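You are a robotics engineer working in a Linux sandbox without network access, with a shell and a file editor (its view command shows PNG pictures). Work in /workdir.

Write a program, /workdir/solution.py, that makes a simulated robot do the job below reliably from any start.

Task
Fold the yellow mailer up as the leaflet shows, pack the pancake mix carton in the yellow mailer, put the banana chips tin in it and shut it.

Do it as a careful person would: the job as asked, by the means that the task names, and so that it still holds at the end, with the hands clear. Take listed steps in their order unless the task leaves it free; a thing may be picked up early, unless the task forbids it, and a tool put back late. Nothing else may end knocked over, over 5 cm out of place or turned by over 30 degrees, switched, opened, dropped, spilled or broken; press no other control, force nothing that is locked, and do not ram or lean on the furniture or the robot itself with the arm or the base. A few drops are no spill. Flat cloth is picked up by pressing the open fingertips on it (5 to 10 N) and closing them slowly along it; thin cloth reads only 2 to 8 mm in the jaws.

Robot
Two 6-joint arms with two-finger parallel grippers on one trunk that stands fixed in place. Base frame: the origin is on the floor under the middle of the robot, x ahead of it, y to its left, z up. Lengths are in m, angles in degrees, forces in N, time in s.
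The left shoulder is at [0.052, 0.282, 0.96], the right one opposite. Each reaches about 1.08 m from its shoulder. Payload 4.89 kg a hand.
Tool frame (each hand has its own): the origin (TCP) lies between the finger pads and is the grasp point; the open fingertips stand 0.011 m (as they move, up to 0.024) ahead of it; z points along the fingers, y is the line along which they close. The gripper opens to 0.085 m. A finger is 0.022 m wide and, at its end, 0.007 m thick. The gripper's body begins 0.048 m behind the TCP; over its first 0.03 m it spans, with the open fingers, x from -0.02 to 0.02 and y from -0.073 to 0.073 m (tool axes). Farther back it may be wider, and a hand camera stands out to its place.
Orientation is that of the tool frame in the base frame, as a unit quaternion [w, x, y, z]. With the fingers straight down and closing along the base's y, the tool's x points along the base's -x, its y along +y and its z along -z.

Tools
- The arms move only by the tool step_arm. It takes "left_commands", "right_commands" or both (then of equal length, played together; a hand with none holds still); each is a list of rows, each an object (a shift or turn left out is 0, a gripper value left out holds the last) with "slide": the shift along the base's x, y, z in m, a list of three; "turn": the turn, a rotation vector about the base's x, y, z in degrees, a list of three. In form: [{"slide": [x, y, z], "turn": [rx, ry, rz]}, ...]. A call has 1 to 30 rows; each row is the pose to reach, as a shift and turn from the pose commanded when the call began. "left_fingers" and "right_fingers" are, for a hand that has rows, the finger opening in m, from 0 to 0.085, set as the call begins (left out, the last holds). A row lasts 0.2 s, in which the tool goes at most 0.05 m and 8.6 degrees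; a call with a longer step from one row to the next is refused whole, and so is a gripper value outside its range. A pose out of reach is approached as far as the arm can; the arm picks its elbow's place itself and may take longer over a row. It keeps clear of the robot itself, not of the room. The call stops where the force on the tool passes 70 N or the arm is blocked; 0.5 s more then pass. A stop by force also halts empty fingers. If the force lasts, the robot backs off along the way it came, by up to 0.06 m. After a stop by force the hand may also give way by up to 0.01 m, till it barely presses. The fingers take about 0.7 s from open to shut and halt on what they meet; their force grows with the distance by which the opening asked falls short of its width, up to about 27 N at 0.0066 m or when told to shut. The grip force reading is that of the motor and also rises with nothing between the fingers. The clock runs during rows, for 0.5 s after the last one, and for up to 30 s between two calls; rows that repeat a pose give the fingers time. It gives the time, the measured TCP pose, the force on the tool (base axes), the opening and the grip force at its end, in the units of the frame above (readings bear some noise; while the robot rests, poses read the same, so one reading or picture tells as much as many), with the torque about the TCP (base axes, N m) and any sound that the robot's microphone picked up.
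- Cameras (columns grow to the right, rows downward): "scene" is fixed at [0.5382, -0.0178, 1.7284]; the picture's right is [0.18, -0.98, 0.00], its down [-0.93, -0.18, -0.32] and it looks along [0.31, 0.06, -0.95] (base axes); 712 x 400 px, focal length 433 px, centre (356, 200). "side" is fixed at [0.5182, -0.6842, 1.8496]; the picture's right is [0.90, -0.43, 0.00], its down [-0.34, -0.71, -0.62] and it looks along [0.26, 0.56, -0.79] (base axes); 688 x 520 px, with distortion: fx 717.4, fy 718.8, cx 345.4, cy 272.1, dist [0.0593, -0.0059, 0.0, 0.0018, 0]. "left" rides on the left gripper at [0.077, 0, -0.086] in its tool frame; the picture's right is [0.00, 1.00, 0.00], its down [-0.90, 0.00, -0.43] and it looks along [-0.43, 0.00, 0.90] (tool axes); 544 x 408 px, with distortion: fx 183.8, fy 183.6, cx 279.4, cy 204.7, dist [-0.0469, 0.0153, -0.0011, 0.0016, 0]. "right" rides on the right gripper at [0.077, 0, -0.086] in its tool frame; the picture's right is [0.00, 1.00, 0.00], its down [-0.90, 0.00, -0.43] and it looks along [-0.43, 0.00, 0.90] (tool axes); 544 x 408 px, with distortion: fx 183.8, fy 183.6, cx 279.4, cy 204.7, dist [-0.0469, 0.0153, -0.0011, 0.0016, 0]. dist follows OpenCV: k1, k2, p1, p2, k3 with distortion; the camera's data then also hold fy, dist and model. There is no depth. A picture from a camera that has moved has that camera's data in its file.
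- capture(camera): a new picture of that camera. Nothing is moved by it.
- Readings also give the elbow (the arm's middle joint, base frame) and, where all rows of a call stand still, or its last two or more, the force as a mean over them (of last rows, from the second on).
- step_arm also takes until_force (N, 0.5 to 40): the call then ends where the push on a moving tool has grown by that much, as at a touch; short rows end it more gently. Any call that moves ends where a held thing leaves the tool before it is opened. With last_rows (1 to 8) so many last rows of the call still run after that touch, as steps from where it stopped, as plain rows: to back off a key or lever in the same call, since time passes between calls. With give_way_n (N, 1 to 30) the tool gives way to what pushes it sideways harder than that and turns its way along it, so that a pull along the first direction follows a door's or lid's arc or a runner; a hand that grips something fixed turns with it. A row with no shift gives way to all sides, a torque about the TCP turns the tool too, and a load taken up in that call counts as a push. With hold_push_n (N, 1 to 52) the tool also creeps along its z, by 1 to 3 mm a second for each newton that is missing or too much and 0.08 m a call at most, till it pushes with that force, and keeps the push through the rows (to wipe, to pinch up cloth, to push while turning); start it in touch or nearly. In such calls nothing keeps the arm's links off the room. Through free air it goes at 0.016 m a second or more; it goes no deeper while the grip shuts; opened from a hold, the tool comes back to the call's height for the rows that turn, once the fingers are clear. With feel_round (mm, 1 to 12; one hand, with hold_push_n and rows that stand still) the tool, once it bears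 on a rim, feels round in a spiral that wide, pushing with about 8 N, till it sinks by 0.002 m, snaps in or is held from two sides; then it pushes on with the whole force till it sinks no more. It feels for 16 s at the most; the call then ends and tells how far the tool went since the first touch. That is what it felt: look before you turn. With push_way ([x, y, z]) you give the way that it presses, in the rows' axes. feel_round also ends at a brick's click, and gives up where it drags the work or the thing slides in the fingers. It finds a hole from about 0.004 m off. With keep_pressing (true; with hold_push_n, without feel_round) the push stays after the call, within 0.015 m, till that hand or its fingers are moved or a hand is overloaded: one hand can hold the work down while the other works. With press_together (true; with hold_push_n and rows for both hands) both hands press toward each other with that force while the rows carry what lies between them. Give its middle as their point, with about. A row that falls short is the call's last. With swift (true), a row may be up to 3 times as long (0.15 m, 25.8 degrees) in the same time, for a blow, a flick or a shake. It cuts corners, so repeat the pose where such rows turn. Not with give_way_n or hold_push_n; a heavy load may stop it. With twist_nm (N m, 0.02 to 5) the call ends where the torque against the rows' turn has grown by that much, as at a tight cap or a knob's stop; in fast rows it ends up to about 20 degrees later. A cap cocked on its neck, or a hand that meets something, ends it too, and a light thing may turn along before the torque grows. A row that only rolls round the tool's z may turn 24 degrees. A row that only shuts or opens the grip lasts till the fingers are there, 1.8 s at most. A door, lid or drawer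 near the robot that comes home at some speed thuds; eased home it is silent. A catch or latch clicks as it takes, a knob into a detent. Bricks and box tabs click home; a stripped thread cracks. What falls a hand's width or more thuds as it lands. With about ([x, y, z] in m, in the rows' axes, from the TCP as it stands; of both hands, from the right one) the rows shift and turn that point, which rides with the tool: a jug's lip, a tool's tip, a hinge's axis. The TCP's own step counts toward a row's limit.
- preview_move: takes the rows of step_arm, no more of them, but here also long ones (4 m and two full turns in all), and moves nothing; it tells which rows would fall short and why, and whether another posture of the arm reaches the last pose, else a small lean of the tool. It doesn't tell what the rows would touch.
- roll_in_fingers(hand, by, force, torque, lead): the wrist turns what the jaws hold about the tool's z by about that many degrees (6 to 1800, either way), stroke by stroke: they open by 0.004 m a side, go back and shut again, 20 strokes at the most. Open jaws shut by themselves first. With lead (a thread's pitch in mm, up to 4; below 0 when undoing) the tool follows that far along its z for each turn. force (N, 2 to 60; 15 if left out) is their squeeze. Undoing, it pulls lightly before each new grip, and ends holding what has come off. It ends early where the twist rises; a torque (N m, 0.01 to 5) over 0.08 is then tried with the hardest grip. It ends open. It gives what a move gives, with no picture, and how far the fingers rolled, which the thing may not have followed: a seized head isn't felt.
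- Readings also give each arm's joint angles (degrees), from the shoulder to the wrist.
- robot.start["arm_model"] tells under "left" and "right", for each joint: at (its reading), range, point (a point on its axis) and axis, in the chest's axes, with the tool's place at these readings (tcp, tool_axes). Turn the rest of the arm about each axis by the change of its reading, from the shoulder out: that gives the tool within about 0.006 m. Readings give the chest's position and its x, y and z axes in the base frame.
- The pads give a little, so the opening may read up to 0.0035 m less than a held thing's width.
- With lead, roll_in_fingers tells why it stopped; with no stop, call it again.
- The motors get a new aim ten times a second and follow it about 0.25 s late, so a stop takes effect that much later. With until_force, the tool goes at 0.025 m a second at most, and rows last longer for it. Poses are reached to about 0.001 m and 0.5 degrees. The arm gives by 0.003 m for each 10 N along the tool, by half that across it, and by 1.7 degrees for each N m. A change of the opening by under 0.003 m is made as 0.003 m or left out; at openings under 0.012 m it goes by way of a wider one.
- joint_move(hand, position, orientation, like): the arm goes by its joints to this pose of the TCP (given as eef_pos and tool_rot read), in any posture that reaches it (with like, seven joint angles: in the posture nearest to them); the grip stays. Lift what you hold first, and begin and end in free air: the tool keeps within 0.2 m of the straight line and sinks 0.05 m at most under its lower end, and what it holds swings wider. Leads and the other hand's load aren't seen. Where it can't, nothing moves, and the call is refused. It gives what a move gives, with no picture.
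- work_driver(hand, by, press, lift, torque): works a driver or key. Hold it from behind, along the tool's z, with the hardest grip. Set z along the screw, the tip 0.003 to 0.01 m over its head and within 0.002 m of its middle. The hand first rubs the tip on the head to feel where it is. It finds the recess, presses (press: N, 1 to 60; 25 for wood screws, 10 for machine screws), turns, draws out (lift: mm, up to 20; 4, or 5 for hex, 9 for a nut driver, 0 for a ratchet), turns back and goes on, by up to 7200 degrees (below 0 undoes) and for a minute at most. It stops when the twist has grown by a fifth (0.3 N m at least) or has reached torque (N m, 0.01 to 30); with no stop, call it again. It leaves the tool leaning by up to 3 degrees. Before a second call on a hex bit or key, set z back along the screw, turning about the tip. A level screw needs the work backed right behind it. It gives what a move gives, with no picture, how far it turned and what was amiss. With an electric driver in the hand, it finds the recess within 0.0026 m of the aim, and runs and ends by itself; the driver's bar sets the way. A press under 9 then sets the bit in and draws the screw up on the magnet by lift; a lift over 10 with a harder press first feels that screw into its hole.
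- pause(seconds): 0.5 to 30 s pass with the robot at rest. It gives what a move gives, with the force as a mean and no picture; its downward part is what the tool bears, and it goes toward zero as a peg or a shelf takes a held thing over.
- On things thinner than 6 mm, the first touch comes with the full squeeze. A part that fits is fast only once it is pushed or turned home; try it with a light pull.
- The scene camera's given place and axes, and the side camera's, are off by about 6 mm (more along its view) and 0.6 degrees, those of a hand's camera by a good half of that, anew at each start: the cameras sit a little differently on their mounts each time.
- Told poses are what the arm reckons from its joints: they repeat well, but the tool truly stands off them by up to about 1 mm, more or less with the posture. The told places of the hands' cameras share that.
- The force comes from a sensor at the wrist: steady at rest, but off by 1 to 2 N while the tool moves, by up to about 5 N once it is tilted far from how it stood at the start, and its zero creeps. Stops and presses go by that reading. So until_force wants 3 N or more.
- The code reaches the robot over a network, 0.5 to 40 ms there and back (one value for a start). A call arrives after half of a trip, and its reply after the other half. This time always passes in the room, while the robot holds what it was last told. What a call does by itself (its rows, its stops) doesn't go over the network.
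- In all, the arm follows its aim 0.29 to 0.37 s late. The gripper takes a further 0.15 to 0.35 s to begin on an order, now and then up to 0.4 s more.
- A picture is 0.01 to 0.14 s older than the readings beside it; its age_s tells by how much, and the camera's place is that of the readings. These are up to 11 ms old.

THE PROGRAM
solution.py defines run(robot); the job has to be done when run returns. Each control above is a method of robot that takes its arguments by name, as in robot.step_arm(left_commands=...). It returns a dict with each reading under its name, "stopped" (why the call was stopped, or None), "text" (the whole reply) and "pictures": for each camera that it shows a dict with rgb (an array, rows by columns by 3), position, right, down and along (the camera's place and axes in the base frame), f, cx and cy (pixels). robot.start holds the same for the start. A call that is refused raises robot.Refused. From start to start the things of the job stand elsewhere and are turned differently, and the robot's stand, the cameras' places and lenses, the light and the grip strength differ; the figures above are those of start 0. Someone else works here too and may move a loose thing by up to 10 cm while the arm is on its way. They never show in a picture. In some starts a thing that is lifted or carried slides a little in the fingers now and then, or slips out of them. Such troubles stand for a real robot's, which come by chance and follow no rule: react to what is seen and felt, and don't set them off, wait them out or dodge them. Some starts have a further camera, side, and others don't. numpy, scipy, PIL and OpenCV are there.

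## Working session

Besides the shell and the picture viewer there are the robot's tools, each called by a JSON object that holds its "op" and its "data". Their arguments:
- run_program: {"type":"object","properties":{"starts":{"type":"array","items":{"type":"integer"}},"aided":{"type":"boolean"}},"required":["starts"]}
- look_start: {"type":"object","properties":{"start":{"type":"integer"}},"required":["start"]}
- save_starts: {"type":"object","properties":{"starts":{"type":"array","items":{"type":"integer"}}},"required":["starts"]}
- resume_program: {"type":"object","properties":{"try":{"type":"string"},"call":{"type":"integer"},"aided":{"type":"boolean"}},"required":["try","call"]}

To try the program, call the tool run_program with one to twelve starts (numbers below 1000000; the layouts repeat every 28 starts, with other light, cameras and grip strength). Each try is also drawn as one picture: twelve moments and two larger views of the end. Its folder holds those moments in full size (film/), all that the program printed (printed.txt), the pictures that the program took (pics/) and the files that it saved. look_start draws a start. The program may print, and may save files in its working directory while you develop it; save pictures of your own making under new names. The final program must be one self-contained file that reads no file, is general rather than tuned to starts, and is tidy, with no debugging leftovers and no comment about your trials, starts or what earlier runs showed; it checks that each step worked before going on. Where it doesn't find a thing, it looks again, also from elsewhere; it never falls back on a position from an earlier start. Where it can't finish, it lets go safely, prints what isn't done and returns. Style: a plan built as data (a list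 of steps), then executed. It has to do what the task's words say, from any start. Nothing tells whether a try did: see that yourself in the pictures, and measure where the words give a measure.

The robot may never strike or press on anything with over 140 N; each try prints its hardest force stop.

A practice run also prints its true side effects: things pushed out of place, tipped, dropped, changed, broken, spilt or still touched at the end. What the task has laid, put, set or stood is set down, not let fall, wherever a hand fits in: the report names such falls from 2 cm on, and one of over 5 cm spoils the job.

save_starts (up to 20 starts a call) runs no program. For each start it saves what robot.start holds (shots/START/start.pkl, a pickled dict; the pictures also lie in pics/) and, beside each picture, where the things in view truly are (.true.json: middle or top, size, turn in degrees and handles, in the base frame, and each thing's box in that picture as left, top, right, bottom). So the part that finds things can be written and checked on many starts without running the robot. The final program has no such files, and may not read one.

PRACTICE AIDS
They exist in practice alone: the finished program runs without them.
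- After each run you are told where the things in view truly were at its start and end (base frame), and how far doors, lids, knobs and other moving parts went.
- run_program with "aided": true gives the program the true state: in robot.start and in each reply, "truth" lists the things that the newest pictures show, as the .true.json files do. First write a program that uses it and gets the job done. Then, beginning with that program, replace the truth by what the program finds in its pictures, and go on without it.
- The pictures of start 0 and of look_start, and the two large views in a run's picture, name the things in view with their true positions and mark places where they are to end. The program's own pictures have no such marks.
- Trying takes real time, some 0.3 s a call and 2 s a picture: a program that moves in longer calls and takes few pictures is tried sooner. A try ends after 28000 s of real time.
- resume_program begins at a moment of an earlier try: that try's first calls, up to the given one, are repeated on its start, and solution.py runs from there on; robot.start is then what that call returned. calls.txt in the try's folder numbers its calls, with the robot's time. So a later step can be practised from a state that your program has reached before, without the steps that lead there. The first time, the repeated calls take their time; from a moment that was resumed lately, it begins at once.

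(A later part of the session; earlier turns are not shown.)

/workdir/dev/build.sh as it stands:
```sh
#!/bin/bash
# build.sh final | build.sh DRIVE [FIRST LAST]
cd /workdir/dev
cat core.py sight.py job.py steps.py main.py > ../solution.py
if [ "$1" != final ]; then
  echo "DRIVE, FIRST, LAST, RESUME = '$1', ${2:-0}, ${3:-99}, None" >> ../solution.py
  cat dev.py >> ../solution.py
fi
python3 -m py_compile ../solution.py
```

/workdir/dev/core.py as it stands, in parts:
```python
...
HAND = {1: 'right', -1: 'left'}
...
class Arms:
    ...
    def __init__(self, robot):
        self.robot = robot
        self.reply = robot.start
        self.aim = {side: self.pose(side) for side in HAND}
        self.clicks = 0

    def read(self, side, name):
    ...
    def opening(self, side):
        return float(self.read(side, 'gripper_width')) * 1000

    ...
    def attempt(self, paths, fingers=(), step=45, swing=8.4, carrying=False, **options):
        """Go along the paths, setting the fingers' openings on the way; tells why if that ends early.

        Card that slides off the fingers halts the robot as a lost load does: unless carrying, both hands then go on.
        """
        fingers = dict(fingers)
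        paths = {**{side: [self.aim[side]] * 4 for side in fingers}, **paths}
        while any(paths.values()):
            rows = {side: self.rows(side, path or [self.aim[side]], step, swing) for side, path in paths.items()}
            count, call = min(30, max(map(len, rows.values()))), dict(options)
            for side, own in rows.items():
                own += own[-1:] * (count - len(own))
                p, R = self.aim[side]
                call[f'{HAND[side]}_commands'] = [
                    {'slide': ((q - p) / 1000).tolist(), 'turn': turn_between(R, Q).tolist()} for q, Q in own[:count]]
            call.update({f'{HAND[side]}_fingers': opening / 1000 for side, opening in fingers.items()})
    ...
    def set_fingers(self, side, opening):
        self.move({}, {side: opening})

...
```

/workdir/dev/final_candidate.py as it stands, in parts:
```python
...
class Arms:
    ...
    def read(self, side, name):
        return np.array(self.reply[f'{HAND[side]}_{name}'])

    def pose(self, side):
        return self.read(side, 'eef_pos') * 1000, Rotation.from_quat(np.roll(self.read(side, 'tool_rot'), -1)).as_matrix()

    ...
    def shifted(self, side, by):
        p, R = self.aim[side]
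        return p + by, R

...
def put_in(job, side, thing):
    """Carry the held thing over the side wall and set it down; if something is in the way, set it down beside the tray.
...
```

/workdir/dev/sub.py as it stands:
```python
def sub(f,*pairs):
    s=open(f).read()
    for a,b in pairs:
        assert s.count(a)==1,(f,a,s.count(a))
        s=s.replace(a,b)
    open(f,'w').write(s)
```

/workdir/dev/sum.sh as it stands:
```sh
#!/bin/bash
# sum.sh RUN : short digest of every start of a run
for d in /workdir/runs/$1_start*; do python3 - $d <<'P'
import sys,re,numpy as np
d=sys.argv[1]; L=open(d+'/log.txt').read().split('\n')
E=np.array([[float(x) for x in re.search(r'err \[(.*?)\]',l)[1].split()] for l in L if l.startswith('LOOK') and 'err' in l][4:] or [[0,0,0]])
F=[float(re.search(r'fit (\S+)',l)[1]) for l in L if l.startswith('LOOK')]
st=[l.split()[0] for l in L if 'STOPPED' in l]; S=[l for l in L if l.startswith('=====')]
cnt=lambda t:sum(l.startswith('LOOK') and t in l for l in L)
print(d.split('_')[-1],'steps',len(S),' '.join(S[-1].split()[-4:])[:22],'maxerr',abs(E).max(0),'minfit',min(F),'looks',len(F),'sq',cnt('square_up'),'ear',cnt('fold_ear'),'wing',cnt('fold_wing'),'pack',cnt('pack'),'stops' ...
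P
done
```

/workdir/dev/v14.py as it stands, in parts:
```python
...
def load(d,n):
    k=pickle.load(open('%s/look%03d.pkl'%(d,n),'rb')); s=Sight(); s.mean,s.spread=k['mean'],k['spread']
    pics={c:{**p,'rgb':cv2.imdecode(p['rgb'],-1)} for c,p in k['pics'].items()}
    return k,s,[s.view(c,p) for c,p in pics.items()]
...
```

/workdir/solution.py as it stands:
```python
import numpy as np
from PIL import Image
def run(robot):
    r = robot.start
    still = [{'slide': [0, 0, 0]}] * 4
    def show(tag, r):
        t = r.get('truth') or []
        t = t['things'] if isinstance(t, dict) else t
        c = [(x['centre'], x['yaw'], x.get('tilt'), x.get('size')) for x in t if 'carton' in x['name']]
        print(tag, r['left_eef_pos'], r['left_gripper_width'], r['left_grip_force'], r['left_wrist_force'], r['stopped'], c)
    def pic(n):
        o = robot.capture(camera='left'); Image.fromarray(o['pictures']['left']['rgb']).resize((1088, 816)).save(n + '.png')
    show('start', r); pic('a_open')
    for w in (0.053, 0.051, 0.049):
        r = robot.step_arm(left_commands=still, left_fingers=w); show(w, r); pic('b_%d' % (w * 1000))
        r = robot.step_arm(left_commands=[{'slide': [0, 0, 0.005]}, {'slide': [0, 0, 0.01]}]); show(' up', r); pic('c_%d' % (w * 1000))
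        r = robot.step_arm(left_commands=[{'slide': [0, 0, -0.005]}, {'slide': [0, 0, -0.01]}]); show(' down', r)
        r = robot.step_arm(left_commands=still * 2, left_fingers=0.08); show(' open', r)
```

{"op": "resume_program", "data": {"try": "runs/037_start1018", "call": 309, "aided": true}}

```text
start 1018: the program ran to its end; ended at 336 s after 19 calls; force stops 0; side effects: none; picture: runs/039_start1018/film.png
truly, at the start (base frame, m): yellow mailer middle [0.791, 0.12, 0.741], turned -69.0 degrees; pancake mix carton middle [0.878, 0.431, 0.75], turned 153.0 degrees; yellow mailer inside top [0.794, 0.122, 0.743], turned -69.0 degrees; banana chips tin middle [0.821, -0.242, 0.749], turned -97.0 degrees; yellow mailer left inner wall middle [0.724, 0.297, 0.741], turned to 0.0 degrees (shut 90.0, open 0.0); yellow mailer left wall top middle [0.736, 0.265, 0.741], turned to 0.0 degrees (shut 90.0, open 0.0); yellow mailer left outer wall middle [0.748, 0.233, 0.741], turned to -0.0 degrees (shut 90.0, open 0.0); yellow mailer left front ear middle [0.674, 0.192, 0.741], turned to -0.0 degrees (shut 90.0, open 0.0); yellow mailer right front ear middle [0.75, -0.011, 0.741], turned to -0.0 degrees (shut 90.0, open 0.0); yellow mailer left back ear middle [0.831, 0.252, 0.741], turned to 0.0 degrees (shut 90.0, open 0.0); yellow mailer right inner wall middle [0.858, -0.057, 0.741], turned to 0.0 degrees (shut 90.0, open 0.0); yellow mailer right wall top middle [0.845, -0.025, 0.741], turned to 0.0 degrees (shut 90.0, open 0.0); yellow mailer left lid wing middle [0.914, 0.274, 0.741], turned to 0.0 degrees (shut 90.0, open 0.0); yellow mailer right outer wall middle [0.833, 0.008, 0.741], turned to -0.0 degrees (shut 90.0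, open 0.0)
truly, at the end (base frame, m): yellow mailer middle [0.719, 0.04, 0.741], turned -90.0 degrees; pancake mix carton middle [0.878, 0.431, 0.75], turned 153.0 degrees; yellow mailer inside top [0.723, 0.04, 0.743], turned -90.0 degrees; banana chips tin middle [0.821, -0.242, 0.749], turned -97.0 degrees; yellow mailer right lid wing middle [0.774, -0.061, 0.857], turned to 0.0 degrees (shut 90.0, open 0.0); yellow mailer right wall top middle [0.719, -0.046, 0.805], turned to 85.8 degrees (shut 90.0, open 0.0); yellow mailer right outer wall middle [0.719, -0.049, 0.773], turned to 89.6 degrees (shut 90.0, open 0.0); yellow mailer right inner wall middle [0.719, -0.042, 0.774], turned to 93.6 degrees (shut 90.0, open 0.0); yellow mailer tuck flap middle [0.775, 0.04, 0.937], turned to 0.8 degrees (shut 90.0, open 0.0); yellow mailer lid middle [0.774, 0.04, 0.857], turned to 0.3 degrees (shut 90.0, open 0.0); yellow mailer front wall middle [0.665, 0.04, 0.773], turned to 89.2 degrees (shut 90.0, open 0.0); yellow mailer back wall middle [0.774, 0.04, 0.773], turned to 89.2 degrees (shut 90.0, open 0.0); yellow mailer left wall top middle [0.719, 0.125, 0.804], turned to 90.5 degrees (shut 90.0, open 0.0); yellow mailer left inner wall middle [0.719, 0.121, 0.773], turned to 88.9 degrees (shut 90.0, open 0.0); yellow mailer left lid wing middle [0.775, 0.14, 0.857], turned to 0.1 degrees (shut 90.0, open 0.0); yellow mailer left outer wall middle [0.719, 0.128, 0.773], turned to 89.6 degrees (shut 90.0, open 0.0)
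truly, parts that move: yellow mailer left inner wall turns from 90 (shut) to 0 (open) degrees: 0 at the start, 0 to 88.9 on the way, 88.9 at the end; yellow mailer left wall top turns from 90 (shut) to 0 (open) degrees: 0 at the start, 0 to 90.5 on the way, 90.5 at the end; yellow mailer left outer wall turns from 90 (shut) to 0 (open) degrees: -0 at the start, -0 to 89.6 on the way, 89.6 at the end; yellow mailer left front ear turns from 90 (shut) to 0 (open) degrees: -0 at the start, -0 to -0 on the way, -0 at the end; yellow mailer right front ear turns from 90 (shut) to 0 (open) degrees: -0 at the start, -0 to -0 on the way, -0 at the end; yellow mailer left back ear turns from 90 (shut) to 0 (open) degrees: 0 at the start, 0 to 0 on the way, 0 at the end; yellow mailer right inner wall turns from 90 (shut) to 0 (open) degrees: 0 at the start, 0 to 93.6 on the way, 93.6 at the end; yellow mailer right wall top turns from 90 (shut) to 0 (open) degrees: 0 at the start, 0 to 85.8 on the way, 85.8 at the end
start [0.8787, 0.4307, 0.7699] 0.0804 0.0 [-1.3, 0.4, 0.4] None [([0.878, 0.431, 0.75], 153.0, 0, [0.11, 0.055, 0.02])]
0.053 [0.8788, 0.4307, 0.7701] 0.0537 0.3 [-1.2, 0.4, 0.5] None [([0.878, 0.431, 0.75], 153.0, 0, [0.11, 0.055, 0.02])]
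 up [0.8789, 0.4307, 0.7798] 0.0537 0.9 [-0.3, 0.2, -1.6] None [([0.878, 0.431, 0.76], 153.0, 0, [0.11, 0.055, 0.02])]
 down [0.8787, 0.4306, 0.7699] 0.0537 0.3 [-0.7, 0.3, -0.6] None [([0.878, 0.431, 0.75], 153.0, 0, [0.11, 0.055, 0.02])]
 open [0.8787, 0.4306, 0.7699] 0.0804 0.1 [-0.9, 0.2, 0.0] None [([0.878, 0.431, 0.75], 153.0, 0, [0.11, 0.055, 0.02])]
0.051 [0.8786, 0.4306, 0.77] 0.0528 9.9 [-0.6, 0.5, 0.4] None [([0.878, 0.431, 0.75], 153.0, 0, [0.11, 0.055, 0.02])]
 up [0.8787, 0.4307, 0.78] 0.0528 9.6 [-0.7, 1.0, -1.2] None [([0.878, 0.431, 0.76], 153.0, 0, [0.11, 0.055, 0.02])]
 down [0.8787, 0.4305, 0.7702] 0.0528 10.1 [-0.6, 0.3, 0.0] None [([0.878, 0.431, 0.75], 153.0, 0, [0.11, 0.055, 0.02])]
 open [0.8787, 0.4305, 0.7702] 0.0804 0.0 [-0.6, 0.4, 0.6] None [([0.878, 0.431, 0.75], 153.0, 0, [0.11, 0.055, 0.02])]
0.049 [0.8786, 0.4305, 0.7705] 0.0525 22.0 [-0.5, 0.1, 0.3] None [([0.878, 0.431, 0.75], 153.0, 0, [0.11, 0.055, 0.02])]
 up [0.8786, 0.4307, 0.7799] 0.0525 21.7 [-0.9, 0.5, -0.8] None [([0.878, 0.431, 0.759], 153.0, 0, [0.11, 0.055, 0.02])]
 down [0.8787, 0.4307, 0.7705] 0.0525 21.9 [-1.3, 0.4, 0.6] None [([0.878, 0.431, 0.75], 153.0, 0, [0.11, 0.055, 0.02])]
 open [0.8787, 0.4307, 0.7705] 0.0807 0.1 [-1.1, 0.2, 0.1] None [([0.878, 0.431, 0.75], 153.0, 0, [0.11, 0.055, 0.02])]
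```

```bash
cd /workdir/dev; cat drop.py; cat exp.sh; cat sub.py; grep -n "is_held\|thing.grip\b\|\.grip " *.py | grep -v final_candidate
```

```text
_attempt = Arms.attempt
def _drop(arms, paths, fingers=(), **k):
    job = _JOB[0]
    if k.get('carrying') and DROPS and len(list(paths.values())[0]) == 2 and 'until_force' not in k:
        (side, path), = paths.items(); col, x = DROPS[0]
        if (col == 'green') == (side < 0):
            DROPS.pop(0); t = (210 - x) / 210; (p, R), (q, Q) = path
            _attempt(arms, {side: [path[0], (p + (q - p) * t, cv2.Rodrigues(np.radians(turn_between(R, Q)) * t)[0] @ R)]}, **k)
            _attempt(arms, {}, {side: 66}); _attempt(arms, {}, {side: 50}); log('DROPPED', col, x); return 'the held thing left the tool'
    return _attempt(arms, paths, fingers, **k)
Arms.attempt = _drop
#!/bin/bash
# exp.sh RUN STAGE LAST : build for resuming RUN at the beginning of STAGE; prints the call to resume at
cd /workdir/dev; ./build.sh sight $2 $3
sed -i "s|^\(DRIVE, FIRST, LAST, RESUME = .*\), None|\1, ('/workdir/runs/$1/stage$(printf %02d $2).pkl',)|" ../solution.py
t=$(grep "^===== $2 " ../runs/$1/log.txt | sed 's/.* time \([0-9.]*\) .*/\1/'); echo time $t; grep -w "$t" ../runs/$1/calls.txt | cut -c1-80
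def sub(f,*pairs):
    s=open(f).read()
    for a,b in pairs:
        assert s.count(a)==1,(f,a,s.count(a))
        s=s.replace(a,b)
    open(f,'w').write(s)
steps.py:332:def is_held(job, side, thing):
steps.py:333:    return thing.grip + 0.9 < job.arms.opening(side) < thing.size[1] + 3
steps.py:357:        arms.set_fingers(side, thing.grip)
steps.py:358:        if is_held(job, side, thing) and not arms.attempt({side: [above(CARRY + thing.grip_height)]}, step=20, carrying=True):
steps.py:381:        return is_held(job, side, thing) and not arms.attempt({side: path}, step=35, carrying=True, **options)
```

View /workdir/runs/039_start1018/c_53.png

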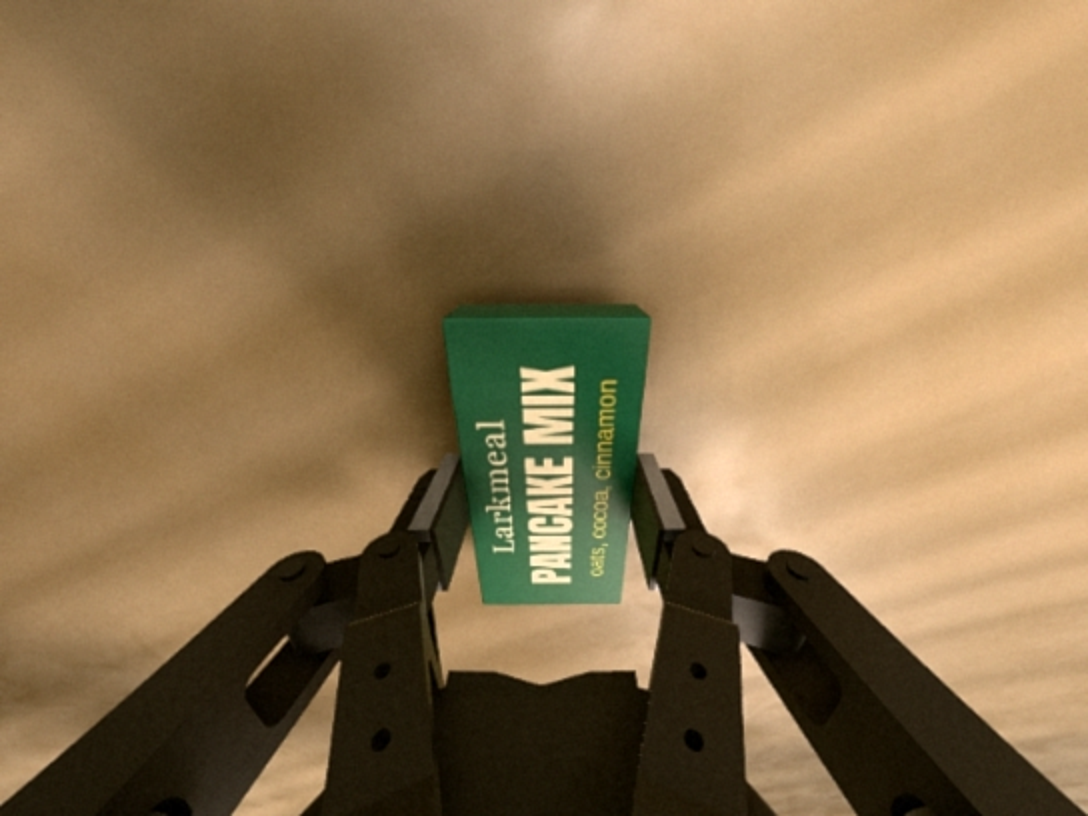

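```bash
cd /workdir; python - <<'E'
import pickle,glob,collections,re
D=collections.defaultdict(list)
for d in sorted(glob.glob('runs/0[23]*_start*')):
    try: R=pickle.load(open(d+'/replies.pkl','rb'))
    except Exception as e: continue
    prev=None
    for w,r in R:
        n=w.split(':')[0]
        if prev is not None and n in('change_hands','fold_wing','fold_tuck_flap'):
            for h in ('left','right'):
                o=r[h+'_gripper_width']*1000; p=prev[h+'_gripper_width']*1000
                if p>20 and o<20 and (n!='fold_wing' or r[h+'_grip_force']>8): D[n,h].append((round(o,1),round(r[h+'_grip_force'])))
        prev=r
for k,v in D.items(): print(k,len(v),sorted(v))
E
cd dev; python - <<'E'
from sub import sub
sub('core.py',
 ("        self.clicks = 0\n","        self.asked = {side: self.opening(side) for side in HAND}\n        self.clicks = 0\n"),
 ("        fingers = dict(fingers)\n","        fingers = dict(fingers)\n        self.asked.update(fingers)\n"))
sub('steps.py',
 ('''def is_held(job, side, thing):
    return thing.grip + 0.9 < job.arms.opening(side) < thing.size[1] + 3
''','''def is_held(job, side, thing, margin=0.7):
    return job.arms.asked[side] + margin < job.arms.opening(side) < thing.size[1] + 3


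def close_on(job, side, thing):
    """Close the fingers, a little further each time, until the thing clearly halts them; tells whether it does."""
    for further in (0, 1.5, 3):
        job.arms.set_fingers(side, thing.grip - further)
        if is_held(job, side, thing, 1.05):
            return True
        job.arms.set_fingers(side, 80)
    return False
'''),
 ('''        arms.set_fingers(side, thing.grip)
        if is_held(job, side, thing) and not arms.attempt(''','''        if close_on(job, side, thing) and not arms.attempt('''))
E
./build.sh sight; sed -n 345,375p steps.py
```

```text
('change_hands', 'right') 35 [(9.5, 22), (9.5, 27), (9.5, 29), (9.5, 32), (9.5, 33), (9.5, 37), (9.5, 42), (9.6, 20), (9.6, 22), (9.6, 24), (9.6, 25), (9.6, 28), (9.6, 28), (9.6, 29), (9.6, 30), (9.6, 30), (9.6, 34), (9.6, 37), (9.6, 40), (9.6, 40), (9.6, 40), (9.6, 44), (9.6, 45), (9.7, 23), (9.7, 24), (9.7, 24), (9.7, 28), (9.7, 34), (9.7, 34), (9.7, 35), (9.7, 36), (9.7, 38), (9.7, 39), (9.7, 40), (9.7, 41)]
('fold_wing', 'left') 70 [(0.0, 16), (0.0, 18), (0.0, 18), (0.0, 19), (0.0, 20), (0.0, 20), (0.0, 20), (0.0, 20), (0.0, 22), (0.0, 22), (0.0, 23), (0.0, 23), (0.0, 24), (0.0, 24), (0.0, 24), (0.0, 24), (0.0, 27), (0.0, 27), (0.0, 28), (0.0, 28), (0.0, 28), (0.0, 28), (0.0, 29), (0.0, 29), (0.0, 30), (0.0, 31), (0.0, 32), (0.0, 32), (0.0, 32), (0.0, 33), (0.0, 33), (0.0, 33), (0.0, 34), (0.0, 35), (0.0, 36), (2.6, 35), (2.7, 23), (2.7, 23), (2.7, 24), (2.7, 29), (2.7, 30), (2.7, 31), (2.7, 36), (2.7, 36), (2.7, 37), (2.8, 17), (2.8, 19), (2.8, 20), (2.8, 32), (2.8, 34), (2.8, 34), (2.9, 16), (2.9, 20), (2.9, 20), (2.9, 20), (2.9, 23), (2.9, 24), (2.9, 24), (2.9, 25), (2.9, 25), (2.9, 28), (2.9, 30), (2.9, 30), (2.9, 30), (2.9, 32), (2.9, 35), (2.9, 36), (2.9, 39), (2.9, 40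), (3.0, 17)]
('fold_wing', 'right') 70 [(0.0, 16), (0.0, 16), (0.0, 17), (0.0, 18), (0.0, 18), (0.0, 19), (0.0, 20), (0.0, 20), (0.0, 20), (0.0, 20), (0.0, 21), (0.0, 22), (0.0, 23), (0.0, 24), (0.0, 24), (0.0, 24), (0.0, 24), (0.0, 24), (0.0, 25), (0.0, 26), (0.0, 26), (0.0, 27), (0.0, 28), (0.0, 28), (0.0, 29), (0.0, 29), (0.0, 30), (0.0, 31), (0.0, 31), (0.0, 32), (0.0, 32), (0.0, 33), (0.0, 34), (0.0, 34), (0.0, 37), (2.6, 35), (2.7, 22), (2.7, 23), (2.7, 24), (2.7, 29), (2.7, 30), (2.7, 31), (2.7, 36), (2.7, 36), (2.7, 37), (2.8, 18), (2.8, 19), (2.8, 33), (2.8, 34), (2.8, 34), (2.9, 15), (2.9, 19), (2.9, 20), (2.9, 21), (2.9, 23), (2.9, 24), (2.9, 24), (2.9, 25), (2.9, 25), (2.9, 28), (2.9, 29), (2.9, 29), (2.9, 30), (2.9, 35), (2.9, 36), (2.9, 38), (2.9, 40), (3.0, 17), (3.2, 20), (3.2, 32)]
('fold_tuck_flap', 'left') 35 [(2.6, 35), (2.7, 22), (2.7, 23), (2.7, 24), (2.7, 29), (2.7, 29), (2.7, 30), (2.7, 35), (2.7, 35), (2.8, 32), (2.8, 34), (2.9, 20), (2.9, 23), (2.9, 24), (2.9, 25), (2.9, 28), (2.9, 28), (2.9, 28), (2.9, 29), (2.9, 32), (2.9, 35), (2.9, 35), (2.9, 38), (2.9, 40), (3.0, 17), (3.1, 17), (3.2, 15), (3.2, 19), (3.2, 20), (3.2, 20), (3.2, 24), (3.2, 25), (3.2, 34), (3.2, 36), (3.3, 18)]

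def pick_up(job, side, thing, middle, yaw):
    """Take a thing across its width and lift it a little; tells whether the hand has it."""
    arms = job.arms

    def above(height):
        facing = (yaw + side * 135 + 90) % 180 - 90 - side * 135 if thing is CARTON else -side * 90
        return middle + Z * (height + tip_length(thing.size[1])), turn(Z, facing - 180) @ DOWN

    def is_there():
        job.look()
        found = job.find(thing)
        return not found or np.linalg.norm(found[0] - middle) < 10

    for _ in range(4):
        aimed_at = middle
        arms.move({side: [above(130), above(70)]}, {side: 80})
        middle, yaw = job.seek(thing)
        if np.linalg.norm(middle - aimed_at) < 15:
            break
    arms.move({side: [above(40)]})
    if is_there() and not arms.attempt({side: [above(thing.grip_height)]}, until_force=8) and is_there():
        if close_on(job, side, thing) and not arms.attempt({side: [above(CARRY + thing.grip_height)]}, step=20, carrying=True):
            return True
    arms.set_fingers(side, 80)
    arms.move({side: [above(130)]})
    return False


def put_in(job, side, thing):
    """Carry the held thing over the side wall and set it down; if something is in the way, set it down beside the tray.
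```

{"op": "run_program", "data": {"starts": [1018]}}

```text
start 1018: the program ran to its end; ended at 498 s after 429 calls; force stops 0; side effects: none; picture: runs/040_start1018/film.png
truly, at the start (base frame, m): yellow mailer middle [0.791, 0.12, 0.741], turned -69.0 degrees; pancake mix carton middle [0.878, 0.431, 0.75], turned 153.0 degrees; yellow mailer inside top [0.794, 0.122, 0.743], turned -69.0 degrees; banana chips tin middle [0.821, -0.242, 0.749], turned -97.0 degrees; yellow mailer left inner wall middle [0.724, 0.297, 0.741], turned to 0.0 degrees (shut 90.0, open 0.0); yellow mailer left wall top middle [0.736, 0.265, 0.741], turned to 0.0 degrees (shut 90.0, open 0.0); yellow mailer left outer wall middle [0.748, 0.233, 0.741], turned to -0.0 degrees (shut 90.0, open 0.0); yellow mailer left front ear middle [0.674, 0.192, 0.741], turned to -0.0 degrees (shut 90.0, open 0.0); yellow mailer right front ear middle [0.75, -0.011, 0.741], turned to -0.0 degrees (shut 90.0, open 0.0); yellow mailer left back ear middle [0.831, 0.252, 0.741], turned to 0.0 degrees (shut 90.0, open 0.0); yellow mailer right inner wall middle [0.858, -0.057, 0.741], turned to 0.0 degrees (shut 90.0, open 0.0); yellow mailer right wall top middle [0.845, -0.025, 0.741], turned to 0.0 degrees (shut 90.0, open 0.0); yellow mailer left lid wing middle [0.914, 0.274, 0.741], turned to 0.0 degrees (shut 90.0, open 0.0); yellow mailer right outer wall middle [0.833, 0.008, 0.741], turned to -0.0 degrees (shut 90.0, open 0.0)
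truly, at the end (base frame, m): yellow mailer right wall top middle [0.723, -0.046, 0.804], turned to 94.9 degrees (shut 90.0, open 0.0); yellow mailer right outer wall middle [0.723, -0.049, 0.773], turned to 89.6 degrees (shut 90.0, open 0.0); yellow mailer right inner wall middle [0.723, -0.043, 0.773], turned to 85.4 degrees (shut 90.0, open 0.0); yellow mailer right lid wing middle [0.725, -0.036, 0.779], turned to 94.6 degrees (shut 90.0, open 0.0); yellow mailer left wall top middle [0.726, 0.124, 0.805], turned to 89.2 degrees (shut 90.0, open 0.0); yellow mailer left outer wall middle [0.726, 0.128, 0.773], turned to 89.6 degrees (shut 90.0, open 0.0); yellow mailer left lid wing middle [0.727, 0.114, 0.779], turned to 94.6 degrees (shut 90.0, open 0.0); yellow mailer left inner wall middle [0.726, 0.12, 0.774], turned to 90.1 degrees (shut 90.0, open 0.0); yellow mailer lid middle [0.725, 0.039, 0.802], turned to 91.5 degrees (shut 90.0, open 0.0); yellow mailer front wall middle [0.67, 0.04, 0.773], turned to 89.4 degrees (shut 90.0, open 0.0); yellow mailer back wall middle [0.778, 0.038, 0.773], turned to 91.0 degrees (shut 90.0, open 0.0)
truly, parts that move: yellow mailer left inner wall turns from 90 (shut) to 0 (open) degrees: 0 at the start, 0 to 100.5 on the way, 90.1 at the end; yellow mailer left wall top turns from 90 (shut) to 0 (open) degrees: 0 at the start, 0 to 99.5 on the way, 89.2 at the end; yellow mailer left outer wall turns from 90 (shut) to 0 (open) degrees: -0 at the start, -0 to 90.4 on the way, 89.6 at the end; yellow mailer left front ear turns from 90 (shut) to 0 (open) degrees: -0 at the start, -69.9 to 150.4 on the way, 89.5 at the end; yellow mailer right front ear turns from 90 (shut) to 0 (open) degrees: -0 at the start,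 -69.9 to 148.9 on the way, 89.5 at the end; yellow mailer left back ear turns from 90 (shut) to 0 (open) degrees: 0 at the start, -48.3 to 152 on the way, 89.5 at the end; yellow mailer right inner wall turns from 90 (shut) to 0 (open) degrees: 0 at the start, 0 to 110.4 on the way, 85.4 at the end; yellow mailer right wall top turns from 90 (shut) to 0 (open) degrees: 0 at the start, -0.1 to 94.9 on the way, 94.9 at the end
The mailer is folded, packed and shut.
```

```bash
cd /workdir; dev/sum.sh 040; sed -n '/===== 16/,/===== 18/p' runs/040_start1018/log.txt | cut -c1-150
```

```text
start1018 steps 24 edge 653.0 lane 24.836 maxerr [0 0 0] minfit 0.57 looks 49 sq 7 ear 4 wing 6 pack 6 stops ['roll_side_wall:33', 'roll_side_wall:33']
===== 16 pack (Thing(name='pancake time 300.3 edge 653.0 lane 24.836876844042166
LOOK 36 pack:3 [718.9  39.9 270. ]  fit 0.85
  GLIMPSE green None
  FIND green 2.9 (array([876.8, 431.8, 742.9]), 153)
  FIND green 0 (array([878.7, 432.3, 740. ]), 153)
  pack:16 |  |  L-1,0,0 R0,0,0 w80.1,30.0 
  FIND green 0 (array([877.9, 430.6, 740. ]), 153)
  pack:16 |  |  L0,0,0 R0,0,0 w80.1,30.0 
  FIND green 0 (array([878.1, 430.5, 740. ]), 153)
  pack:16 |  |  L0,-1,1 R0,0,0 w80.1,30.0 
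  FIND green 0 (array([878.2, 430.3, 740. ]), 153)
  pack:16 |  |  L0,0,2 R0,0,0 w54.3,30.0 
  pack:16 |  |  L-1,-1,-1 R0,0,0 w54.3,30.0 
  pack:16 |  |  L-1,0,-1 R0,0,0 w54.3,30.0 
LOOK 41 pack:16 [719.3  39.9 270.1]  fit 0.84
  FIND green 30 (array([720. , 250.7, 770. ]), 90)
  pack:16 |  |  L0,0,0 R0,0,0 w54.3,30.0 
  pack:16 |  |  L0,-1,0 R0,0,0 w54.3,30.0 
  pack:16 |  |  L0,-1,0 R0,0,0 w60.3,30.0 
  pack:16 |  |  L0,0,0 R0,0,0 w60.3,30.0 
LOOK 42 pack:16 [722.8  39.5 270. ]  fit 0.90
  FIND green 2.9 (array([723.3,  38.7, 742.9]), 89)
  pack:16 |  |  L-1,0,0 R0,0,0 w60.3,30.0 
===== 17 pack (Thing(name='banana  time 328.2 edge 653.0 lane 24.836876844042166
LOOK 43 pack:3 [722.2  39.6 270. ]  fit 0.81
  GLIMPSE red None
  FIND red 22.9 (array([ 823.8, -250.6,  762.9]), 90)
  FIND red 0 (array([ 820.8, -241.6,  740. ]), 90)
  pack:16 |  |  L0,-1,0 R0,0,0 w60.3,80.4 
  FIND red 0 (array([ 821.9, -239.9,  740. ]), 90)
  pack:16 |  |  L0,-1,0 R0,0,0 w60.3,80.4 
  FIND red 0 (array([ 822.7, -240.4,  740. ]), 90)
  pack:16 |  |  L0,-1,0 R-1,0,0 w60.3,80.4 
  FIND red 0 (array([ 824.6, -240.7,  740. ]), 87)
  pack:16 |  |  L0,-1,0 R0,0,0 w60.3,53.1 
  pack:16 |  |  L-1,-1,0 R0,0,-1 w60.3,53.1 
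  pack:16 |  |  L0,-1,0 R0,0,-1 w60.3,53.1 
LOOK 48 pack:16 [722.   39.8 270.3]  fit 0.74
  FIND red 30 (array([ 720.8, -170. ,  770. ]), 0)
  pack:16 |  |  L-1,-1,0 R0,0,0 w60.3,53.1 
  pack:16 |  |  L0,-1,0 R0,0,0 w60.3,53.1 
  pack:16 |  |  L-1,-1,0 R0,0,0 w60.3,63.9 
  pack:16 |  |  L-1,-1,0 R0,0,0 w60.3,63.9 
LOOK 49 pack:16 [721.8  39.2 270.1]  fit 0.84
  FIND red 22.9 (array([717.6,  40. , 762.9]), 0)
  pack:16 |  |  L-1,0,0 R-1,0,0 w60.3,63.9 
===== 18 fold_wing (1,) time 354.8 edge 653.0 lane 24.836876844042166
```

```bash
cd /workdir; sed -n 236,262p runs/037_start1018/calls.txt; dev/exp.sh 040_start1018 16 18; grep -n " 300.3 s" runs/040_start1018/calls.txt
```

```text
236 274.1 s step_arm
237 275.9 s step_arm
238 277.5 s step_arm
239 279.2 s step_arm
240 280.2 s step_arm
241 281.4 s step_arm
242 284.0 s step_arm
243 285.6 s step_arm
244 285.6 s capture
245 285.6 s capture
246 285.6 s capture
247 285.7 s capture
248 287.5 s step_arm
249 289.1 s step_arm
250 289.1 s capture
251 289.1 s capture
252 289.1 s capture
253 289.1 s capture
254 291.6 s step_arm
255 293.3 s step_arm
256 293.3 s capture
257 293.3 s capture
258 293.4 s capture
259 293.4 s capture
260 293.8 s capture
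261 293.8 s capture
262 293.9 s capture
time 300.3
257 300.3 s step_arm
258 300.3 s capture
259 300.3 s capture
257:257 300.3 s step_arm
258:258 300.3 s capture
259:259 300.3 s capture
```

```bash
cd /workdir; cat >> solution.py <<'E'
def _from_grip(job):
    arms = job.arms; arms.aim = {s: arms.pose(s) for s in HAND}
    log('closed', close_on(job, -1, CARTON), arms.asked, arms.read(-1, 'grip_force'))
    log('lift', arms.attempt({-1: [arms.shifted(-1, 30 * Z)]}, step=20, carrying=True))
    log('put', put_in(job, -1, CARTON))
PLAN.insert(0, ('from grip', _from_grip))
E
```

```text
(no output)
```

{"op": "resume_program", "data": {"try": "runs/037_start1018", "call": 309}}

```text
start 1018: the program ran to its end; ended at 368 s after 62 calls; force stops 0; side effects: none; picture: runs/041_start1018/film.png
truly, at the start (base frame, m): yellow mailer middle [0.791, 0.12, 0.741], turned -69.0 degrees; pancake mix carton middle [0.878, 0.431, 0.75], turned 153.0 degrees; yellow mailer inside top [0.794, 0.122, 0.743], turned -69.0 degrees; banana chips tin middle [0.821, -0.242, 0.749], turned -97.0 degrees; yellow mailer left inner wall middle [0.724, 0.297, 0.741], turned to 0.0 degrees (shut 90.0, open 0.0); yellow mailer left wall top middle [0.736, 0.265, 0.741], turned to 0.0 degrees (shut 90.0, open 0.0); yellow mailer left outer wall middle [0.748, 0.233, 0.741], turned to -0.0 degrees (shut 90.0, open 0.0); yellow mailer left front ear middle [0.674, 0.192, 0.741], turned to -0.0 degrees (shut 90.0, open 0.0); yellow mailer right front ear middle [0.75, -0.011, 0.741], turned to -0.0 degrees (shut 90.0, open 0.0); yellow mailer left back ear middle [0.831, 0.252, 0.741], turned to 0.0 degrees (shut 90.0, open 0.0); yellow mailer right inner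 wall middle [0.858, -0.057, 0.741], turned to 0.0 degrees (shut 90.0, open 0.0); yellow mailer right wall top middle [0.845, -0.025, 0.741], turned to 0.0 degrees (shut 90.0, open 0.0); yellow mailer left lid wing middle [0.914, 0.274, 0.741], turned to 0.0 degrees (shut 90.0, open 0.0); yellow mailer right outer wall middle [0.833, 0.008, 0.741], turned to -0.0 degrees (shut 90.0, open 0.0)
truly, at the end (base frame, m): yellow mailer middle [0.722, 0.039, 0.741], turned -90.0 degrees; pancake mix carton middle [0.723, 0.041, 0.753], turned 90.0 degrees; yellow mailer inside top [0.726, 0.039, 0.743], turned -90.0 degrees; banana chips tin middle [0.717, 0.038, 0.772], turned 173.0 degrees; yellow mailer left lid wing middle [0.778, 0.139, 0.857], turned to 0.1 degrees (shut 90.0, open 0.0); yellow mailer right lid wing middle [0.779, -0.061, 0.857], turned to 0.0 degrees (shut 90.0, open 0.0); yellow mailer left wall top middle [0.722, 0.124, 0.804], turned to 90.5 degrees (shut 90.0, open 0.0); yellow mailer right wall top middle [0.722, -0.046, 0.805], turned to 85.8 degrees (shut 90.0, open 0.0); yellow mailer right front ear middle [0.692, -0.046, 0.772], turned to 89.5 degrees (shut 90.0, open 0.0); yellow mailer left outer wall middle [0.722, 0.128, 0.773], turned to 89.6 degrees (shut 90.0, open 0.0); yellow mailer right outer wall middle [0.722, -0.049, 0.773], turned to 89.6 degrees (shut 90.0, open 0.0); yellow mailer left inner wall middle [0.722, 0.121, 0.773], turned to 88.9 degrees (shut 90.0, open 0.0); yellow mailer right inner wall middle [0.722, -0.042, 0.774], turned to 93.6 degrees (shut 90.0, open 0.0); yellow mailer left back ear middle [0.752, 0.124, 0.772], turned to 89.5 degrees (shut 90.0, open 0.0); yellow mailer right back ear middle [0.753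, -0.046, 0.772], turned to 89.5 degrees (shut 90.0, open 0.0); yellow mailer tuck flap middle [0.781, 0.039, 0.937], turned to 0.8 degrees (shut 90.0, open 0.0)
truly, parts that move: yellow mailer left inner wall turns from 90 (shut) to 0 (open) degrees: 0 at the start, 0 to 88.9 on the way, 88.9 at the end; yellow mailer left wall top turns from 90 (shut) to 0 (open) degrees: 0 at the start, 0 to 90.5 on the way, 90.5 at the end; yellow mailer left outer wall turns from 90 (shut) to 0 (open) degrees: -0 at the start, -0 to 89.6 on the way, 89.6 at the end; yellow mailer left front ear turns from 90 (shut) to 0 (open) degrees: -0 at the start, -0 to -0 on the way, -0 at the end; yellow mailer right front ear turns from 90 (shut) to 0 (open) degrees: -0 at the start, -0 to 89.5 on the way, 89.5 at the end; yellow mailer left back ear turns from 90 (shut) to 0 (open) degrees: 0 at the start, 0 to 89.5 on the way, 89.5 at the end; yellow mailer right inner wall turns from 90 (shut) to 0 (open) degrees: 0 at the start, 0 to 93.6 on the way, 93.6 at the end; yellow mailer right wall top turns from 90 (shut) to 0 (open) degrees: 0 at the start, 0 to 85.8 on the way, 85.8 at the end
The mailer is folded, packed and shut.
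```

```bash
cd /workdir; cut -c1-130 runs/041_start1018/log.txt | head -32; cd dev && ./build.sh final && md5sum ../solution.py
```

```text
  _from_grip:2 |  |  L0,-1,0 R0,0,0 w53.7,30.0 
  _from_grip:2 |  |  L0,-1,0 R0,0,0 w80.4,30.0 
  _from_grip:2 |  |  L0,-1,0 R0,0,0 w52.8,30.0 STOPPED stopped in row 4 (left hand): the held thing left the tool; the commanded p
  _from_grip:2 |  |  L0,-1,0 R0,0,0 w52.8,30.0 
closed True {1: 30.0, -1: 51.5} 5.7
  _from_grip:3 |  |  L0,-1,-1 R0,0,0 w52.8,30.0 
lift None
  _from_grip:4 |  |  L-1,0,-1 R-1,0,0 w52.8,30.0 
LOOK 1 _from_grip:4 [719.4  39.1 270.1] fw=90 bw=87 lid=3 rfe=90 rbe=90 row=90 rwt=90 riw=90 lfe=90 lbe=90 low=89 lwt=90 liw=90 fi
  FIND green 30 (array([719.3, 249.9, 770. ]), 90)
  _from_grip:4 |  |  L0,0,0 R0,0,0 w52.8,30.0 
  _from_grip:4 |  |  L0,-1,2 R0,0,0 w52.8,30.0 
  _from_grip:4 |  |  L0,-1,0 R0,0,0 w60.3,30.0 
  _from_grip:4 |  |  L0,0,0 R0,0,0 w60.3,30.0 
LOOK 2 _from_grip:4 [722.8  38.9 270.3]  fit 0.88
  FIND green 2.9 (array([723.7,  40.1, 742.9]), 90)
  _from_grip:4 |  |  L0,-1,0 R0,0,0 w60.3,30.0 
put True
===== 16 pack (Thing(name='pancake time 338.2 edge 653.0 lane 24.836876844042166
LOOK 3 pack:3 [722.4  38.9 270.1]  fit 0.80
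  GLIMPSE green [ 5.9 -0.4]
  FIND green 2.9 (array([722. ,  41.2, 742.9]), 90)
  FIND green 2.9 (array([722. ,  41.2, 742.9]), 90)
===== 17 pack (Thing(name='banana  time 338.2 edge 653.0 lane 24.836876844042166
LOOK 4 pack:3 [722.4  38.9 270.1]  fit 0.80
  GLIMPSE red None
  FIND red 22.9 (array([ 823.8, -250.6,  762.9]), 90)
  FIND red 0 (array([ 820.8, -241.6,  740. ]), 90)
  pack:16 |  |  L-1,0,0 R0,0,0 w60.3,80.1 
  FIND red 0 (array([ 822. , -239.9,  740. ]), 90)
  pack:16 |  |  L0,-1,0 R0,-1,0 w60.3,80.1 
  FIND red 0 (array([ 822. , -240.4,  740. ]), 90)
6a90e3bfad91594b0cbdd894924e3ca6  ../solution.py
```

{"op": "run_program", "data": {"starts": [2021,2024,2025,2026,2027,2028,2030,2034,2036,2037,2039,2043]}}

```text
start 2021: the program ran to its end; ended at 518 s after 456 calls; force stops 0; side effects: none; picture: runs/042_start2021/film.png
truly, at the start (base frame, m): yellow mailer middle [0.768, 0.118, 0.741], turned -57.0 degrees; pancake mix carton middle [0.772, 0.429, 0.75], turned -24.0 degrees; yellow mailer inside top [0.772, 0.12, 0.743], turned -57.0 degrees; banana chips tin middle [0.77, -0.131, 0.749], turned -92.0 degrees; yellow mailer right front ear middle [0.758, -0.019, 0.741], turned to -0.0 degrees (shut 90.0, open 0.0); yellow mailer front wall middle [0.697, 0.071, 0.741], turned to 0.0 degrees (shut 90.0, open 0.0); yellow mailer left inner wall middle [0.665, 0.276, 0.741], turned to 0.0 degrees (shut 90.0, open 0.0); yellow mailer left wall top middle [0.684, 0.248, 0.741], turned to 0.0 degrees (shut 90.0, open 0.0); yellow mailer left outer wall middle [0.703, 0.218, 0.741], turned to -0.0 degrees (shut 90.0, open 0.0); yellow mailer left front ear middle [0.639, 0.163, 0.741], turned to -0.0 degrees (shut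 90.0, open 0.0); yellow mailer left back ear middle [0.779, 0.255, 0.741], turned to 0.0 degrees (shut 90.0, open 0.0); yellow mailer right outer wall middle [0.834, 0.018, 0.741], turned to -0.0 degrees (shut 90.0, open 0.0); yellow mailer right wall top middle [0.853, -0.012, 0.741], turned to 0.0 degrees (shut 90.0, open 0.0); yellow mailer right inner wall middle [0.872, -0.04, 0.741], turned to 0.0 degrees (shut 90.0, open 0.0); yellow mailer left lid wing middle [0.856, 0.295, 0.741], turned to 0.0 degrees (shut 90.0, open 0.0); yellow mailer back wall middle [0.84, 0.165, 0.741], turned to -0.0 degrees (shut 90.0, open 0.0)
truly, at the end (base frame, m): yellow mailer right wall top middle [0.666, 0.051, 0.804], turned to 93.7 degrees (shut 90.0, open 0.0); yellow mailer right outer wall middle [0.666, 0.047, 0.773], turned to 89.6 degrees (shut 90.0, open 0.0); yellow mailer right inner wall middle [0.667, 0.054, 0.773], turned to 85.7 degrees (shut 90.0, open 0.0); yellow mailer right lid wing middle [0.668, 0.061, 0.779], turned to 95.2 degrees (shut 90.0, open 0.0); yellow mailer left wall top middle [0.672, 0.221, 0.804], turned to 92.9 degrees (shut 90.0, open 0.0); yellow mailer left outer wall middle [0.672, 0.224, 0.773], turned to 89.6 degrees (shut 90.0, open 0.0); yellow mailer left lid wing middle [0.673, 0.21, 0.779], turned to 95.4 degrees (shut 90.0, open 0.0); yellow mailer left inner wall middle [0.672, 0.217, 0.773], turned to 86.5 degrees (shut 90.0, open 0.0); yellow mailer lid middle [0.67, 0.136, 0.802], turned to 91.5 degrees (shut 90.0, open 0.0); yellow mailer front wall middle [0.615, 0.138, 0.773], turned to 89.4 degrees (shut 90.0, open 0.0); yellow mailer back wall middle [0.723, 0.134, 0.773], turned to 91.0 degrees (shut 90.0,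 open 0.0)
truly, parts that move: yellow mailer right front ear turns from 90 (shut) to 0 (open) degrees: -0 at the start, -69.4 to 152.1 on the way, 89.5 at the end; yellow mailer front wall turns from 90 (shut) to 0 (open) degrees: 0 at the start, -2.9 to 158.4 on the way, 89.4 at the end; yellow mailer left inner wall turns from 90 (shut) to 0 (open) degrees: 0 at the start, 0 to 106.4 on the way, 86.5 at the end; yellow mailer left wall top turns from 90 (shut) to 0 (open) degrees: 0 at the start, 0 to 99.5 on the way, 92.9 at the end; yellow mailer left outer wall turns from 90 (shut) to 0 (open) degrees: -0 at the start, -0 to 90.5 on the way, 89.6 at the end; yellow mailer left front ear turns from 90 (shut) to 0 (open) degrees: -0 at the start, -69.4 to 150.4 on the way, 89.5 at the end; yellow mailer left back ear turns from 90 (shut) to 0 (open) degrees: 0 at the start, -48.6 to 151.8 on the way, 89.5 at the end; yellow mailer right outer wall turns from 90 (shut) to 0 (open) degrees: -0 at the start, -0 to 90.4 on the way, 89.6 at the end
The mailer is folded, packed and shut.

start 2024: the program ran to its end; ended at 506 s after 432 calls; force stops 0; side effects: none; picture: runs/042_start2024/film.png
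truly, at the start (base frame, m): yellow mailer middle [0.775, 0.111, 0.741], turned -125.0 degrees; pancake mix carton middle [0.833, 0.476, 0.75], turned -30.0 degrees; yellow mailer inside top [0.778, 0.109, 0.743], turned -125.0 degrees; banana chips tin middle [0.819, -0.185, 0.749], turned -93.0 degrees; yellow mailer right inner wall middle [0.666, -0.044, 0.741], turned to 0.0 degrees (shut 90.0, open 0.0); yellow mailer right wall top middle [0.686, -0.016, 0.741], turned to 0.0 degrees (shut 90.0, open 0.0); yellow mailer right outer wall middle [0.706, 0.013, 0.741], turned to -0.0 degrees (shut 90.0, open 0.0); yellow mailer right back ear middle [0.781, -0.027, 0.741], turned to 0.0 degrees (shut 90.0, open 0.0); yellow mailer right front ear middle [0.644, 0.071, 0.741], turned to -0.0 degrees (shut 90.0, open 0.0); yellow mailer right lid wing middle [0.856, -0.069, 0.741], turned to 0.0 degrees (shut 90.0, open 0.0); yellow mailer front wall middle [0.706, 0.16, 0.741], turned to 0.0 degrees (shut 90.0, open 0.0); yellow mailer left front ear middle [0.769, 0.248, 0.741], turned to -0.0 degrees (shut 90.0, open 0.0); yellow mailer back wall middle [0.845, 0.061, 0.741], turned to -0.0 degrees (shut 90.0, open 0.0); yellow mailer lid middle [0.914, 0.013, 0.741], turned to -0.0 degrees (shut 90.0, open 0.0); yellow mailer left outer wall middle [0.844, 0.209, 0.741], turned to -0.0 degrees (shut 90.0, open 0.0); yellow mailer left wall top middle [0.865, 0.237, 0.741], turned to 0.0 degrees (shut 90.0, open 0.0)
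truly, at the end (base frame, m): yellow mailer middle [0.717, 0.079, 0.741], turned -90.0 degrees; yellow mailer right wall top middle [0.716, -0.006, 0.804], turned to 92.4 degrees (shut 90.0, open 0.0); yellow mailer right outer wall middle [0.716, -0.01, 0.773], turned to 89.6 degrees (shut 90.0, open 0.0); yellow mailer right inner wall middle [0.716, -0.002, 0.773], turned to 87.0 degrees (shut 90.0, open 0.0); yellow mailer right lid wing middle [0.717, 0.003, 0.779], turned to 93.9 degrees (shut 90.0, open 0.0); yellow mailer left wall top middle [0.717, 0.164, 0.805], turned to 86.5 degrees (shut 90.0, open 0.0); yellow mailer left outer wall middle [0.717, 0.167, 0.773], turned to 89.6 degrees (shut 90.0, open 0.0); yellow mailer left lid wing middle [0.718, 0.153, 0.779], turned to 96.5 degrees (shut 90.0, open 0.0); yellow mailer left inner wall middle [0.717, 0.16, 0.774], turned to 92.8 degrees (shut 90.0, open 0.0); yellow mailer lid middle [0.717, 0.079, 0.802], turned to 91.4 degrees (shut 90.0, open 0.0); yellow mailer front wall middle [0.662, 0.079, 0.773], turned to 89.3 degrees (shut 90.0, open 0.0); yellow mailer back wall middle [0.77, 0.079, 0.773], turned to 91.0 degrees (shut 90.0, open 0.0)
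truly, parts that move: yellow mailer right inner wall turns from 90 (shut) to 0 (open) degrees: 0 at the start, 0 to 107 on the way, 87 at the end; yellow mailer right wall top turns from 90 (shut) to 0 (open) degrees: 0 at the start, -0.2 to 93.4 on the way, 92.4 at the end; yellow mailer right outer wall turns from 90 (shut) to 0 (open) degrees: -0 at the start, -0 to 90.4 on the way, 89.6 at the end; yellow mailer right back ear turns from 90 (shut) to 0 (open) degrees: 0 at the start, -50.6 to 149.5 on the way, 89.5 at the end; yellow mailer right front ear turns from 90 (shut) to 0 (open) degrees: -0 at the start, -68.2 to 148.9 on the way, 89.5 at the end; yellow mailer right lid wing turns from 90 (shut) to 0 (open) degrees: 0 at the start, 0 to 160.7 on the way, 93.9 at the end; yellow mailer front wall turns from 90 (shut) to 0 (open) degrees: 0 at the start, -3 to 158 on the way, 89.3 at the end; yellow mailer left front ear turns from 90 (shut) to 0 (open) degrees: -0 at the start, -68.2 to 152.2 on the way, 89.5 at the end
The mailer is folded, packed and shut.

start 2025: the program ran to its end; ended at 502 s after 434 calls; force stops 0; side effects: none; picture: runs/042_start2025/film.png
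truly, at the start (base frame, m): yellow mailer middle [0.772, -0.031, 0.741], turned -53.0 degrees; pancake mix carton middle [0.8, 0.383, 0.75], turned -36.0 degrees; yellow mailer inside top [0.775, -0.029, 0.743], turned -53.0 degrees; banana chips tin middle [0.774, -0.296, 0.749], turned -88.0 degrees; yellow mailer left inner wall middle [0.658, 0.12, 0.741], turned to 0.0 degrees (shut 90.0, open 0.0); yellow mailer left wall top middle [0.678, 0.092, 0.741], turned to 0.0 degrees (shut 90.0, open 0.0); yellow mailer left back ear middle [0.773, 0.106, 0.741], turned to 0.0 degrees (shut 90.0, open 0.0); yellow mailer left lid wing middle [0.846, 0.151, 0.741], turned to 0.0 degrees (shut 90.0, open 0.0); yellow mailer front wall middle [0.704, -0.083, 0.741], turned to 0.0 degrees (shut 90.0, open 0.0); yellow mailer left outer wall middle [0.699, 0.064, 0.741], turned to -0.0 degrees (shut 90.0, open 0.0); yellow mailer left front ear middle [0.639, 0.005, 0.741], turned to -0.0 degrees (shut 90.0, open 0.0); yellow mailer right front ear middle [0.77, -0.169, 0.741], turned to -0.0 degrees (shut 90.0, open 0.0); yellow mailer lid middle [0.907, 0.071, 0.741], turned to -0.0 degrees (shut 90.0, open 0.0); yellow mailer back wall middle [0.84, 0.02, 0.741], turned to -0.0 degrees (shut 90.0, open 0.0); yellow mailer tuck flap middle [0.971, 0.119, 0.741], turned to -0.0 degrees (shut 90.0, open 0.0)
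truly, at the end (base frame, m): yellow mailer right wall top middle [0.67, -0.044, 0.804], turned to 90.5 degrees (shut 90.0, open 0.0); yellow mailer right outer wall middle [0.67, -0.048, 0.773], turned to 89.6 degrees (shut 90.0, open 0.0); yellow mailer right inner wall middle [0.67, -0.041, 0.773], turned to 88.8 degrees (shut 90.0, open 0.0); yellow mailer right lid wing middle [0.671, -0.034, 0.779], turned to 95.1 degrees (shut 90.0, open 0.0); yellow mailer left wall top middle [0.672, 0.126, 0.805], turned to 86.5 degrees (shut 90.0, open 0.0); yellow mailer left outer wall middle [0.672, 0.129, 0.773], turned to 89.6 degrees (shut 90.0, open 0.0); yellow mailer left lid wing middle [0.673, 0.116, 0.779], turned to 95.0 degrees (shut 90.0, open 0.0); yellow mailer left inner wall middle [0.672, 0.122, 0.774], turned to 92.8 degrees (shut 90.0, open 0.0); yellow mailer lid middle [0.671, 0.041, 0.802], turned to 91.5 degrees (shut 90.0, open 0.0); yellow mailer front wall middle [0.617, 0.042, 0.773], turned to 89.5 degrees (shut 90.0, open 0.0); yellow mailer back wall middle [0.724, 0.04, 0.773], turned to 90.9 degrees (shut 90.0, open 0.0)
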